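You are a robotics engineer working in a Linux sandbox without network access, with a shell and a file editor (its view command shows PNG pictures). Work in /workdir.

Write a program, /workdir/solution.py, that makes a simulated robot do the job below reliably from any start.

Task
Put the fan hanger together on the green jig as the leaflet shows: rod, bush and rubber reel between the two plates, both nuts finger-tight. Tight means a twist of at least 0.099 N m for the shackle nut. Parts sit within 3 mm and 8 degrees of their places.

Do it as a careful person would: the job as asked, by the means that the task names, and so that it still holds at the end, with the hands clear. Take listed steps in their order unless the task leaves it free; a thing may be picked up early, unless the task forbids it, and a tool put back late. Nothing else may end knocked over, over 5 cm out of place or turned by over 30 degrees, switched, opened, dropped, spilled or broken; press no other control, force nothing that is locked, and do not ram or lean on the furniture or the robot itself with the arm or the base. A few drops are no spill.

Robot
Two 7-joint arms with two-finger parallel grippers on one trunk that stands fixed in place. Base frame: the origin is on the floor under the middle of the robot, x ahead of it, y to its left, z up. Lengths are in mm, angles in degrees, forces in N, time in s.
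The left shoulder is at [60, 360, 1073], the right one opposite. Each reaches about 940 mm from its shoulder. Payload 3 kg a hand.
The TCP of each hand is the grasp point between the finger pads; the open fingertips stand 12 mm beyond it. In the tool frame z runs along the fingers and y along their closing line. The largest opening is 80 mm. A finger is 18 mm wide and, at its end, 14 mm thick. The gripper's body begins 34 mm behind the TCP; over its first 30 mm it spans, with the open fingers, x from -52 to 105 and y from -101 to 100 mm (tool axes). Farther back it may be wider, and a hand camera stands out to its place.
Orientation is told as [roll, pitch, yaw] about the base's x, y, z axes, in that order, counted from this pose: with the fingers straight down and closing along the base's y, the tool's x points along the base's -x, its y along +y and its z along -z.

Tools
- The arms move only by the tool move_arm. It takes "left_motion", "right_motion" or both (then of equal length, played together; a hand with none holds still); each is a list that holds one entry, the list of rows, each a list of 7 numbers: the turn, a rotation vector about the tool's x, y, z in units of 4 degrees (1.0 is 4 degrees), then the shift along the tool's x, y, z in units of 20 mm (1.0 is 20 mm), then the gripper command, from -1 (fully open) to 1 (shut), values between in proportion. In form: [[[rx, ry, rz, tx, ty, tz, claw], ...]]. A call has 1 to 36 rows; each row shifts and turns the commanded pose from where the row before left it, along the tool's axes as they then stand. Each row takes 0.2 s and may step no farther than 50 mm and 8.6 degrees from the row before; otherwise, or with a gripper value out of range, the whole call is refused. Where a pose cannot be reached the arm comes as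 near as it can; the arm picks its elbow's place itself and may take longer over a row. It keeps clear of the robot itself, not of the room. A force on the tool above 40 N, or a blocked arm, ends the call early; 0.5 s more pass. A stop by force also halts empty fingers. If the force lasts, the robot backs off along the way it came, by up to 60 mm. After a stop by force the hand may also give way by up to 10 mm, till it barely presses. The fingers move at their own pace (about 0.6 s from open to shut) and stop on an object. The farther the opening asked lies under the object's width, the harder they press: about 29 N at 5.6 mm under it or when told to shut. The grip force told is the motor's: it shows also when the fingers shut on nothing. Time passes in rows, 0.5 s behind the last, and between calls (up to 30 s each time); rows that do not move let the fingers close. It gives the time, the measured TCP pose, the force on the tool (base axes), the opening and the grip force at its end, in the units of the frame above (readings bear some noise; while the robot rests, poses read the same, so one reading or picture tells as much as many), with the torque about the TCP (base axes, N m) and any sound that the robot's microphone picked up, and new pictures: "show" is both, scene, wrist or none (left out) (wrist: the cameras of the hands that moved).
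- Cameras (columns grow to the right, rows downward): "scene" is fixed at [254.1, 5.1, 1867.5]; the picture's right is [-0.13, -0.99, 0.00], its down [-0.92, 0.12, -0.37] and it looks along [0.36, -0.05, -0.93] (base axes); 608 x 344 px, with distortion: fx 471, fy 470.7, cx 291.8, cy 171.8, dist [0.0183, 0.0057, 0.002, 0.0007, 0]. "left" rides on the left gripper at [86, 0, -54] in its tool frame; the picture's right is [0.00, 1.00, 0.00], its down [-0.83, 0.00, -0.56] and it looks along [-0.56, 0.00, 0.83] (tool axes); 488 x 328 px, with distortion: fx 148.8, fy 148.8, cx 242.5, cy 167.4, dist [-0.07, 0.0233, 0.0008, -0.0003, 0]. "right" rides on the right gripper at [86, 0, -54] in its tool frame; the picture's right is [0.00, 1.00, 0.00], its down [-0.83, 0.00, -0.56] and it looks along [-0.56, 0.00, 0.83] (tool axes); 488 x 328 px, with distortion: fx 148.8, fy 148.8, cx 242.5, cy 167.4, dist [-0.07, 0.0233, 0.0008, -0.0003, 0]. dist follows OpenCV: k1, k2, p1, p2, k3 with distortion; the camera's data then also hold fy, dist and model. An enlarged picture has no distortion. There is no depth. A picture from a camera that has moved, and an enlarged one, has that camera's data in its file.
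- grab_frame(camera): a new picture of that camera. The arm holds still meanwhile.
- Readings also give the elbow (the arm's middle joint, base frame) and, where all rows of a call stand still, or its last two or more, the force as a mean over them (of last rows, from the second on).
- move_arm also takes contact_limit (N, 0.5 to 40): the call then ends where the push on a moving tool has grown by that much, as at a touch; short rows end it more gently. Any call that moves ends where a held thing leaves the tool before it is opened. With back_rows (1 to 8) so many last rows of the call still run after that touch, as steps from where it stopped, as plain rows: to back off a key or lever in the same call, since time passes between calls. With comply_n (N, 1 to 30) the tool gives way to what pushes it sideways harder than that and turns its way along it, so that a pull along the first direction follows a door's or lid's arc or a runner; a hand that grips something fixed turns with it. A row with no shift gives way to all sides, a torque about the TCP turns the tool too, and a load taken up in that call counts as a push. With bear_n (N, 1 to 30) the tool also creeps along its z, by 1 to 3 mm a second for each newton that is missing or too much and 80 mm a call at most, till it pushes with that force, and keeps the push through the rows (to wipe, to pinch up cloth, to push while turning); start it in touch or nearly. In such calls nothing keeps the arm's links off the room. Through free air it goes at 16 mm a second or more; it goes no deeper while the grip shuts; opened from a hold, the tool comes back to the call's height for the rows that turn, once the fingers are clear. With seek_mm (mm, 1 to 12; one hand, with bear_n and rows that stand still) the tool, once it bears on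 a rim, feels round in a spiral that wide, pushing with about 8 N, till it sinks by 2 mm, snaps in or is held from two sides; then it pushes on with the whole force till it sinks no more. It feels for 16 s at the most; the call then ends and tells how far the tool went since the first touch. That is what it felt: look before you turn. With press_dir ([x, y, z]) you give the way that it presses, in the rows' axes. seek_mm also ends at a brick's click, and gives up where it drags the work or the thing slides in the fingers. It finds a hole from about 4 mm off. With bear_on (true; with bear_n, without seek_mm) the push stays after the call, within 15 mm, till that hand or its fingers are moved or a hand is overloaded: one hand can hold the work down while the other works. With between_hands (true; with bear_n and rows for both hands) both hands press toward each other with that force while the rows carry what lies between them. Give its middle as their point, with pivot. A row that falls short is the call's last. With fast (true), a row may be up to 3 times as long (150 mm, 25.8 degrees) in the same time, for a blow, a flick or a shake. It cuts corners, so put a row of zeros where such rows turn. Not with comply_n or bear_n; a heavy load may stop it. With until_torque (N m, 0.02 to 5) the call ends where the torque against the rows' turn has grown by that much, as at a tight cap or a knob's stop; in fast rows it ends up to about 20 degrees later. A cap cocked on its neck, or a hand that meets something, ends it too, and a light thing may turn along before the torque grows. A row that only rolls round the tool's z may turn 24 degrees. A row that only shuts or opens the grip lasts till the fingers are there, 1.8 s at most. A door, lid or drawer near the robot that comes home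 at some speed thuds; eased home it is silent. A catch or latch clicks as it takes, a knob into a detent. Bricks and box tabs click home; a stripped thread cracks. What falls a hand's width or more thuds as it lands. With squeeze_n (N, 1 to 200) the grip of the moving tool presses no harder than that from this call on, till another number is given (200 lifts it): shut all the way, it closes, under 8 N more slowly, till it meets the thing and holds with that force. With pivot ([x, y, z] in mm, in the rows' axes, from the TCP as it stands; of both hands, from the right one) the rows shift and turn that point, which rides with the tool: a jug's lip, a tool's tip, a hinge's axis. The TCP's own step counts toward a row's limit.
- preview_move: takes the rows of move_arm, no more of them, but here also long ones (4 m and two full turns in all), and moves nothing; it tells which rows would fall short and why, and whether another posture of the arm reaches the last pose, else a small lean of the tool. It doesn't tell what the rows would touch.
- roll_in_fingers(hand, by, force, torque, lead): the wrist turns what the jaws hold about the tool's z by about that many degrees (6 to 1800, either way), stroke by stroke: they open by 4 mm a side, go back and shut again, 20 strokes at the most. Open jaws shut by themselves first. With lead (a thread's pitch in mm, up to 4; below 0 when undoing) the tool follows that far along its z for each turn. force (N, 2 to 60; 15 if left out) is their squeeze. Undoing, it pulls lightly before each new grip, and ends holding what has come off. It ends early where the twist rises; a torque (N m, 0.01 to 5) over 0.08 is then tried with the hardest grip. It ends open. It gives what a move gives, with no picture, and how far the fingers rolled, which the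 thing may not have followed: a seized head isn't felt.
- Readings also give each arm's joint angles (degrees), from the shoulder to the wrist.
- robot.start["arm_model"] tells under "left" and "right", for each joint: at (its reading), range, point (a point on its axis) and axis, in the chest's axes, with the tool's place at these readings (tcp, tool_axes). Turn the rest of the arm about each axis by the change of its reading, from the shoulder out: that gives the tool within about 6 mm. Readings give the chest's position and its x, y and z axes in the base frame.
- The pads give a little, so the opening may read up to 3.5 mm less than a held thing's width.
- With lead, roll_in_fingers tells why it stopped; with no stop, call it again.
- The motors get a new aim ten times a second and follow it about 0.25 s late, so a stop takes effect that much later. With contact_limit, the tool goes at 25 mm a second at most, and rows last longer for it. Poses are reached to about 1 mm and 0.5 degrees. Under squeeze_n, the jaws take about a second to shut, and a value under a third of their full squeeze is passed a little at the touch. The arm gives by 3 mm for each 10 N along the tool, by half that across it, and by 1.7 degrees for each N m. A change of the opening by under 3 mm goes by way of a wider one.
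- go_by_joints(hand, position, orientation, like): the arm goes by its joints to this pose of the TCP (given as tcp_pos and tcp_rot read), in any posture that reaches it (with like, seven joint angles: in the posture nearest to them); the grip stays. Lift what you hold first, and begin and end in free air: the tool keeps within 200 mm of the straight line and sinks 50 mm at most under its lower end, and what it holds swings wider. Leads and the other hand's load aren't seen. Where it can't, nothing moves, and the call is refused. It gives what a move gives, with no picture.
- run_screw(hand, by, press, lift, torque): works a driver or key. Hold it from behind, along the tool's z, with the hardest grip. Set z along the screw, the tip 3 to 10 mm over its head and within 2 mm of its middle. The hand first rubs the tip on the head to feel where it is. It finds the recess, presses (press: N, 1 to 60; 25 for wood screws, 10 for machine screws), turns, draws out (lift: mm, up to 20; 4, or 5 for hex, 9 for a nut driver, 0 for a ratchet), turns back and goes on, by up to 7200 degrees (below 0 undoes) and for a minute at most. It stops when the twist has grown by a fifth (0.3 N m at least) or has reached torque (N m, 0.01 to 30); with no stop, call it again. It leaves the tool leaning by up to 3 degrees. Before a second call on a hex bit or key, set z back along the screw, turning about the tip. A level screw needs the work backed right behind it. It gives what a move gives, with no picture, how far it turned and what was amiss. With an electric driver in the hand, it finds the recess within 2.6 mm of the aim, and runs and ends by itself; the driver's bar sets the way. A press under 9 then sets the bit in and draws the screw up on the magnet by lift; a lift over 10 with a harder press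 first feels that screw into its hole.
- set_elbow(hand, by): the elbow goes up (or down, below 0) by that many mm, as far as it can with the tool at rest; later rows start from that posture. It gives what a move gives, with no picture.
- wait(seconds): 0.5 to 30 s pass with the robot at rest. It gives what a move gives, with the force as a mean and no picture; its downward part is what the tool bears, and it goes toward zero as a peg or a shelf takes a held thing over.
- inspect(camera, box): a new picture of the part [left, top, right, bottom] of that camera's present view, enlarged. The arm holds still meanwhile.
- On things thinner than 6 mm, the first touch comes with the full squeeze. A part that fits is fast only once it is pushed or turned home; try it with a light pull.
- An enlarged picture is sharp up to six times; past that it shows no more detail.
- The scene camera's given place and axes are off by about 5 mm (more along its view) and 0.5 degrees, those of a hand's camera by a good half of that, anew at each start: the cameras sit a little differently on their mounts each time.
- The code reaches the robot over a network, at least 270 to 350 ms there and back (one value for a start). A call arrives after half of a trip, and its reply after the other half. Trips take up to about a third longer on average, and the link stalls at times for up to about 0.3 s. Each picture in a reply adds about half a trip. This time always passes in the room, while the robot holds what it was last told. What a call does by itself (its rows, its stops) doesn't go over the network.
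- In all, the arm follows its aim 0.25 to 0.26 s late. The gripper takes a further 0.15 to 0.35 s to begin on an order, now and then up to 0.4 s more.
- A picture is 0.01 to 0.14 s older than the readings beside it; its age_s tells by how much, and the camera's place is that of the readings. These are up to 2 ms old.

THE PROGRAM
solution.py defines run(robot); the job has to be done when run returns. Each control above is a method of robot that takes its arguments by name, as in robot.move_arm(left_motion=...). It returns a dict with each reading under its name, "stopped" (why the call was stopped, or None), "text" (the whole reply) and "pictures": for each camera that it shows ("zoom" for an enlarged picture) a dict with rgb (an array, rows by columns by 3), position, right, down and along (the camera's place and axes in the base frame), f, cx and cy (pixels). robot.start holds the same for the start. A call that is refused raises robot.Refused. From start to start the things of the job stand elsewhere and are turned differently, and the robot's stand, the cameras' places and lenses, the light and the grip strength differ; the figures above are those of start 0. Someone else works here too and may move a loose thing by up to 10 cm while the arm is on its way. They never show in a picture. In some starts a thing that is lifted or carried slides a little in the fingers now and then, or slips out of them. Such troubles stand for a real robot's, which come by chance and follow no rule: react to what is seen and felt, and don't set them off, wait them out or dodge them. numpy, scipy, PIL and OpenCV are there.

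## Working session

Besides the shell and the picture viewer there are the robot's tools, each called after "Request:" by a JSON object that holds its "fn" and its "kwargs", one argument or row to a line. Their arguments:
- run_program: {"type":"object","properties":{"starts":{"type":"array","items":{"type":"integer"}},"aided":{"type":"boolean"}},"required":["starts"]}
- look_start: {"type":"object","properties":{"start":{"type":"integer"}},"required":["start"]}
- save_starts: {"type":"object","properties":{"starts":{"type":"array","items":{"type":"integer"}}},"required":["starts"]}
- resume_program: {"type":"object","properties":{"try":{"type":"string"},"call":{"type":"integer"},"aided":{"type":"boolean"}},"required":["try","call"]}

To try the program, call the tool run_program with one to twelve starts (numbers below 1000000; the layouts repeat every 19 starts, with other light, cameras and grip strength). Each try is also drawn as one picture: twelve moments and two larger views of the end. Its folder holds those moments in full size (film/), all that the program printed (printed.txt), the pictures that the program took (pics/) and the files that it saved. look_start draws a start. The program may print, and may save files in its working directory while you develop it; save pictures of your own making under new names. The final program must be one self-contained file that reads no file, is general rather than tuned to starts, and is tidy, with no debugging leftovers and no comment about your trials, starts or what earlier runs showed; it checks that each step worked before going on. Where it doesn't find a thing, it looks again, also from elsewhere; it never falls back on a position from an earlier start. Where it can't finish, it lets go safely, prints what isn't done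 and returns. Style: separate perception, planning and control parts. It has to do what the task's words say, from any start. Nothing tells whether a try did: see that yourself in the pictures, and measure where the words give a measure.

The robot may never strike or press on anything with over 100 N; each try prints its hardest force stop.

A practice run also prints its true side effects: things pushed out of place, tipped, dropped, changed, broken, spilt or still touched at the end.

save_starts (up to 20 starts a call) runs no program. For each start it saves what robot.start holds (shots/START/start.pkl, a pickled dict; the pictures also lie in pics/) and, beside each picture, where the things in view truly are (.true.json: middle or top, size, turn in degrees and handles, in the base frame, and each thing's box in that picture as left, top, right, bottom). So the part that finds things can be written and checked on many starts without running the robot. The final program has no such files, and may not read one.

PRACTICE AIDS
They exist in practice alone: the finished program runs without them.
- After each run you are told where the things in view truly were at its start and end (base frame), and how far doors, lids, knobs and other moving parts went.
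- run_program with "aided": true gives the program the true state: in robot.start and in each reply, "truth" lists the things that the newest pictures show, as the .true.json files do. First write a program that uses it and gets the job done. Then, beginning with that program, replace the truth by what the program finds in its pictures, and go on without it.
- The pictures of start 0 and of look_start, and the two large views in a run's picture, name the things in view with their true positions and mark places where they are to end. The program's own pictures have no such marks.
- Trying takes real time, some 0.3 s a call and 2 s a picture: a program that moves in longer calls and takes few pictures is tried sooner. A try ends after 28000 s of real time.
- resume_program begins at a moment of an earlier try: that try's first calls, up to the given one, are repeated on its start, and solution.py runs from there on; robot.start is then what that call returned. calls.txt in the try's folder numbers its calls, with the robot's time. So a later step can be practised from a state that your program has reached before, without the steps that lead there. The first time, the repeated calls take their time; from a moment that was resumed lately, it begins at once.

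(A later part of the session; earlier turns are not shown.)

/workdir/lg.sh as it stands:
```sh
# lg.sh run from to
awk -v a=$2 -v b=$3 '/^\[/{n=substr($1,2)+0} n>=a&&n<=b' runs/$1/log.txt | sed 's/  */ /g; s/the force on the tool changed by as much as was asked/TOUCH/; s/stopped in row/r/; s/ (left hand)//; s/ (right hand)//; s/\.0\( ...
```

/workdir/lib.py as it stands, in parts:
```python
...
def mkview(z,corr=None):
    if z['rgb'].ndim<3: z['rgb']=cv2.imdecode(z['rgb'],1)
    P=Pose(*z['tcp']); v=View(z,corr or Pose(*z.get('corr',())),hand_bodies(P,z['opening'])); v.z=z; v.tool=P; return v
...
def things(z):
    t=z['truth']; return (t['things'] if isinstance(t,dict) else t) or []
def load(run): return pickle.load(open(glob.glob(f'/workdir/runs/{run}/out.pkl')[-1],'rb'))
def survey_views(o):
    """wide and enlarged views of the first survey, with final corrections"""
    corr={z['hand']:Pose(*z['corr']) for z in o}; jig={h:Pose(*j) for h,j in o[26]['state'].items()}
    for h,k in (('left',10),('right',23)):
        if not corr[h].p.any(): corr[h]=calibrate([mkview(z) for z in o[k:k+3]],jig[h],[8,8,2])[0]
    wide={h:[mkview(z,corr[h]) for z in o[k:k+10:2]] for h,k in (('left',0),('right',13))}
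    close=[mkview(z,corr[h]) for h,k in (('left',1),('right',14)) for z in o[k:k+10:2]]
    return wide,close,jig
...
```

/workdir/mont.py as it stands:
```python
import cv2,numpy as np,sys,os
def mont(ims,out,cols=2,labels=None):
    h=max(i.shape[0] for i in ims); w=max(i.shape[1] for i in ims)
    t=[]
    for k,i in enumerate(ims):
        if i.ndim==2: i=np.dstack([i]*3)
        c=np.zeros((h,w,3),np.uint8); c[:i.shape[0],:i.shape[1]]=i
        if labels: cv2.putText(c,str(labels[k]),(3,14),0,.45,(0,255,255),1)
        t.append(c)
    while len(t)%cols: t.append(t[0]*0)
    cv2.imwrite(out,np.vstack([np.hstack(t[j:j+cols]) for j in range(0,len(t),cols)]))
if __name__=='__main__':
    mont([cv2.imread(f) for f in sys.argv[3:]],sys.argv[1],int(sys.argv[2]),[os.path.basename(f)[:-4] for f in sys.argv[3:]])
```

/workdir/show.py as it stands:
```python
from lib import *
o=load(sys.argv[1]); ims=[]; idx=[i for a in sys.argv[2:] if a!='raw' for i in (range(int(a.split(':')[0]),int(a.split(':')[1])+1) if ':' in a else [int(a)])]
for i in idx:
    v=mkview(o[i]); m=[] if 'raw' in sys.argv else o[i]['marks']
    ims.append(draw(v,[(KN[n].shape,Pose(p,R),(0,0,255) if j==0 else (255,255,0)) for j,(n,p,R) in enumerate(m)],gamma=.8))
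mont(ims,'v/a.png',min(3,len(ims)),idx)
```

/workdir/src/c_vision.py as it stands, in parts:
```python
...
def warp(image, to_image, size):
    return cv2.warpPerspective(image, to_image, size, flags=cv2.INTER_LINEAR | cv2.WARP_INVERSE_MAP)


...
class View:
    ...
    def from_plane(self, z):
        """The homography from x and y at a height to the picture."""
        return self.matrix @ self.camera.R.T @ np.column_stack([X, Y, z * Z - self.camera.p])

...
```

View /workdir/v/a.png

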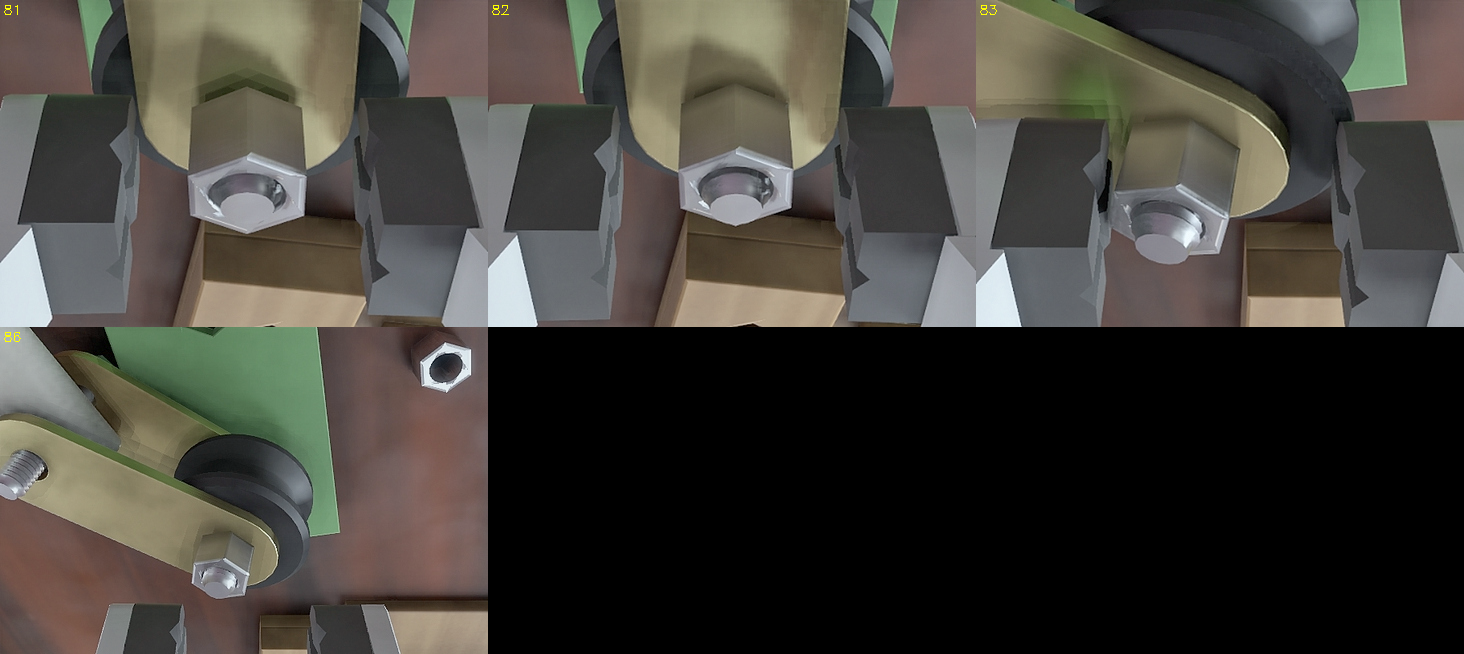

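```bash
cd /workdir && sh lg.sh 018_start6 120 240 | grep -v "feel\|grip\|^ " | cut -c1-200 | head -30; python3 -c "
from lib import *
o=load('018_start6')
for i in range(50,62):
    print(i,o[i]['tcp'][0],[(x['name'].split()[-1],x['centre'],x['yaw'],x['tilt']) for x in things(o[i]) if x['name'].split()[-1] =='reel'])
"; python3 show.py 018_start6 52:54 raw; for s in 1 8 11; do grep -B6 -A12 SETBACK runs/018_start$s/log.txt | grep -v "^ \|feel" | sed 's/  */ /g' | cut -c1-220; echo; done
```

```text
[121 276s p49] fitted bush [-52.13 0.31 14.61][-0. 0.1 165. ] d [-0.2 0.16 -1.09] [0.77] truth-est [0.9 0.4 0.9] yaw 134.0 tilt 0
[121 276s p49] STEP reel
[121 276s p49] plan 1.3s reel right direct cost 35 [742.6 -269.1 815.9] yaw -196 lean 30
[124 290s p50] locate reel [745.79 -269.82 800. ][-0. 0. -17.6] moved [1.24 -0.17 0. ] [0.68] truth-est [-0.8 0.8 -0.5] yaw 45.0 tilt 0
[124 290s p50] plan 1.1s reel right direct cost 28 [743.9 -269.2 815.9] yaw -198 lean 30
[127 297s p51] locate reel [745.89 -269.48 800.22][-0. 0. -17.6] moved [0.1 0.34 0.22] [0.74] truth-est [-0.9 0.5 -0.7] yaw 45.0 tilt 0
[132 309s p51] mv 14 [687.9, 45.6, 883.4] [0.3, 29.6, 121.1] F [-0.7, 0, -0.7] [-0.04, -0.03, -0.01] o 0.0 r 14: the held thing left the tool
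[132 309s p51] let go, mouth [688.55 44.4 866.72]
[133 310s p51] SETBACK the reel is not in the fingers
[134 312s p51] LOOK AROUND [700.84 24.38 928.32]
[141 324s p54] parts 2s 
[141 324s p54] STEP reel
[141 324s p54] SURVEY
[172 373s p74] parts 14s 
[172 373s p74] SETBACK no reel is to be seen within reach
[173 397s p74] STEP reel
[173 397s p74] SURVEY
[204 444s p94] parts 14s 
[204 444s p94] SETBACK no reel is to be seen within reach
[205 469s p94] STEP reel
[205 469s p94] SURVEY
[236 513s p114] parts 13s 
[236 513s p114] SETBACK no reel is to be seen within reach
[238 541s p114] END 1149.4533984661102 172.15109499
50 [ 704.9 -258.3  879.1] [('reel', [745.0, -269.0, 810.0], 45.0, 0)]
51 [ 743.5 -269.1  831.8] [('reel', [745.0, -269.0, 810.0], 45.0, 0)]
52 [ 615.1  -10.4 1001. ] [('reel', [730.0, -49.0, 819.0], -82.0, 90)]
53 [664.9  23.5 999.2] [('reel', [730.0, -49.0, 819.0], -82.0, 90)]
54 [ 614.5   60.8 1000.1] [('reel', [730.0, -49.0, 819.0], -82.0, 90)]
55 [ 611.1 -343.5 1059.1] [('reel', [730.0, -49.0, 819.0], -82.0, 90)]
56 [ 611.1 -343.5 1059.1] [('reel', [730.0, -49.0, 819.0], -82.0, 90)]
57 [ 559.3 -272.8 1060.7] [('reel', [730.0, -49.0, 819.0], -82.0, 90)]
58 [ 559.3 -272.8 1060.7] [('reel', [730.0, -49.0, 819.0], -82.0, 90)]
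59 [ 609.3 -202.9 1058.5] [('reel', [730.0, -49.0, 819.0], -82.0, 90)]
60 [ 609.3 -202.9 1058.5] [('reel', [730.0, -49.0, 819.0], -82.0, 90)]
61 [ 558.2 -133.6 1060.1] [('reel', [730.0, -49.0, 819.0], -82.0, 90)]
[188 398s p69] grip 0.0 12.8 29.9 jump [0. 0. 0.] F [0.1 -0.4 -0.2]
[190 404s p69] mv 16 [562.6, 43.6, 878.3] [0.0, 0.3, -47.3] F [0.8, -0.3, -0.2] [-0.05, 0.07, 0.01] o 0.0 stopped in row 12 (left hand): the held thing left the tool
[190 404s p69] let go, mouth [562.49 43.7 865.24]
[191 405s p69] grip 26.0 26.2 0.0 jump [-0.4 -0.1 0. ] F [0.2 0.1 -0.9]
[191 405s p69] SETBACK the nut is not in the fingers
[192 407s p69] LOOK AROUND [533.17 75.03 905.52]
[199 417s p72] parts 1s 
[199 417s p72] STEP outer nut
[199 417s p72] plan 0.4s nut left direct cost 12 [529.1 34.3 813. ] yaw -15 lean 0
[201 422s p73] locate nut [529.76 34.64 800. ][0. 0. 162.8] moved [0.68 0.39 -0. ] [0.96] truth-est [0.2 0.4 -0.5] yaw -107.0 tilt 0
[201 422s p73] plan 0.2s nut left direct cost 10 [529.8 34.6 813. ] yaw -17 lean 0
[204 428s p74] locate nut [529.79 34.56 799.46][0. 0. 163.6] moved [0.03 -0.08 -0.54] [0.62] truth-est [0.2 0.4 0. ] yaw -107.0 tilt 0

[53 146s p27] grip 0.0 7.1 32.9 jump [0.2 0.2 0.2] F [-0.5 -0.2 -0.3]
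[54 149s p27] mv 8 [785.9, 138.7, 893.8] [0.0, -0.2, -16.5] F [-0.7, 0.0, 0.8] [0.02, -0.01, -0.01] o 0.0 stopped in row 8 (left hand): the held thing left the tool
[54 149s p27] let go, mouth [786.01 138.73 856.64]
[55 150s p27] grip 20.9 20.9 0.1 jump [0.1 0.1 -0.6] F [-0.2 -0.5 0.4]
[55 150s p27] SETBACK the bolt is not in the fingers
[56 151s p27] LOOK AROUND [744.67 151.01 920.05]
[63 161s p30] parts 2s 
[63 161s p30] STEP outer bolt

[260 552s p85] STEP inner nut
[260 552s p85] plan 0.2s nut left direct cost 19 [763.6 210. 813. ] yaw -42 lean 0
[262 555s p86] locate nut [763.61 210.55 800. ][-0. 0. 131.4] moved [0.05 0.55 -0. ] [0.97] truth-est [-0.6 -0.6 -0.5] yaw 102.0 tilt 0
[262 555s p86] plan 0.1s nut left direct cost 18 [763.6 210.6 813. ] yaw -49 lean 0
[265 561s p87] locate nut NONE [763.61 210.55 800. ][-0. 0. 131.4] [([790.0, 150.0, 844.0], 124.0, 0), ([823.0, 238.0, 804.0], 105.0, 0)]
[265 561s p87] SETBACK the nut is not where it was seen
[266 564s p87] LOOK AROUND [734.82 243.1 903.3 ]
[273 574s p90] parts 1s 
[273 574s p90] STEP inner nut
[273 574s p90] plan 0.3s nut left direct cost 20 [822.8 237.8 813. ] yaw 16 lean 0
[275 579s p91] locate nut [822.44 238.75 800. ][ 0. 0. -164.7] moved [-0.35 0.94 -0. ] [0.91] truth-est [0.6 -0.7 -0.5] yaw 105.0 tilt 0
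[275 579s p91] plan 0.2s nut left direct cost 15 [822.4 238.7 813. ] yaw -45 lean 0
[278 586s p92] locate nut [822.72 238.83 799.52][0. 0. 134.2] moved [0.27 0.09 -0.48] [0.87] truth-est [0.3 -0.8 -0. ] yaw 105.0 tilt 0
[281 592s p92] grip 0.0 12.5 26.3 jump [0.1 -0.2 -0.1] F [-0.1 0. 0.2]
```

View /workdir/v/a.png

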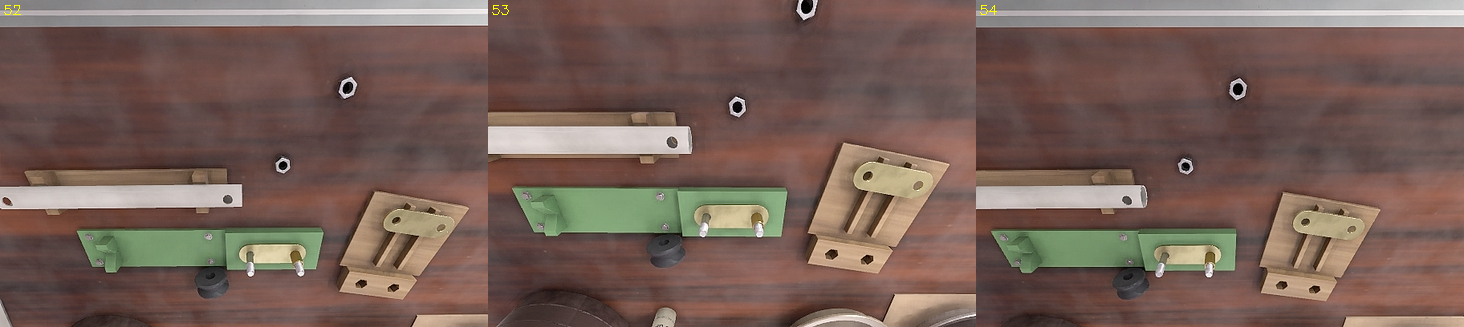

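```bash
cd /workdir && cat > t20.py <<'E'
from lib import *
o=load('018_start6'); wide,close,jig=survey_views(o)
late=[mkview(z) for z in o[96:115:2]]
ims=[]
for k in (3,4,8,9):
    a=close[k]; b=min([v for v in late if v.z['hand']==a.z['hand']],key=lambda v:np.linalg.norm(v.camera.p-a.camera.p)); print(b.camera.p-a.camera.p)
    w=warp(a.tone,a.from_plane(805)@np.linalg.inv(b.from_plane(805)),b.size)
    d=b.tone-w; print(np.median(d,axis=(0,1)))
    d-=np.median(d,axis=(0,1))
    ims+=[b.rgb[...,::-1].astype(np.uint8),np.clip(128+400*d[...,::-1],0,255).astype(np.uint8)]
    K=np.ones((3,3)); now=w+d
    e=np.linalg.norm(now-np.clip(now,cv2.erode(w,K),cv2.dilate(w,K)),axis=2)
    ims.append(cv2.applyColorMap(np.clip(e*500,0,255).astype(np.uint8),cv2.COLORMAP_JET))
mont(ims,'v/a.png',3,list(range(12)))
E
python3 t20.py
```

```text
[-0.8  -1.49 -1.1 ]
[0.01 0.01 0.01]
[ 1.4  1.  -0.7]
[0. 0. 0.]
[ 0.7  -2.01  0.6 ]
[0.04 0.04 0.04]
[ 0.2 -0.1  0.2]
[0.01 0.01 0.01]
```

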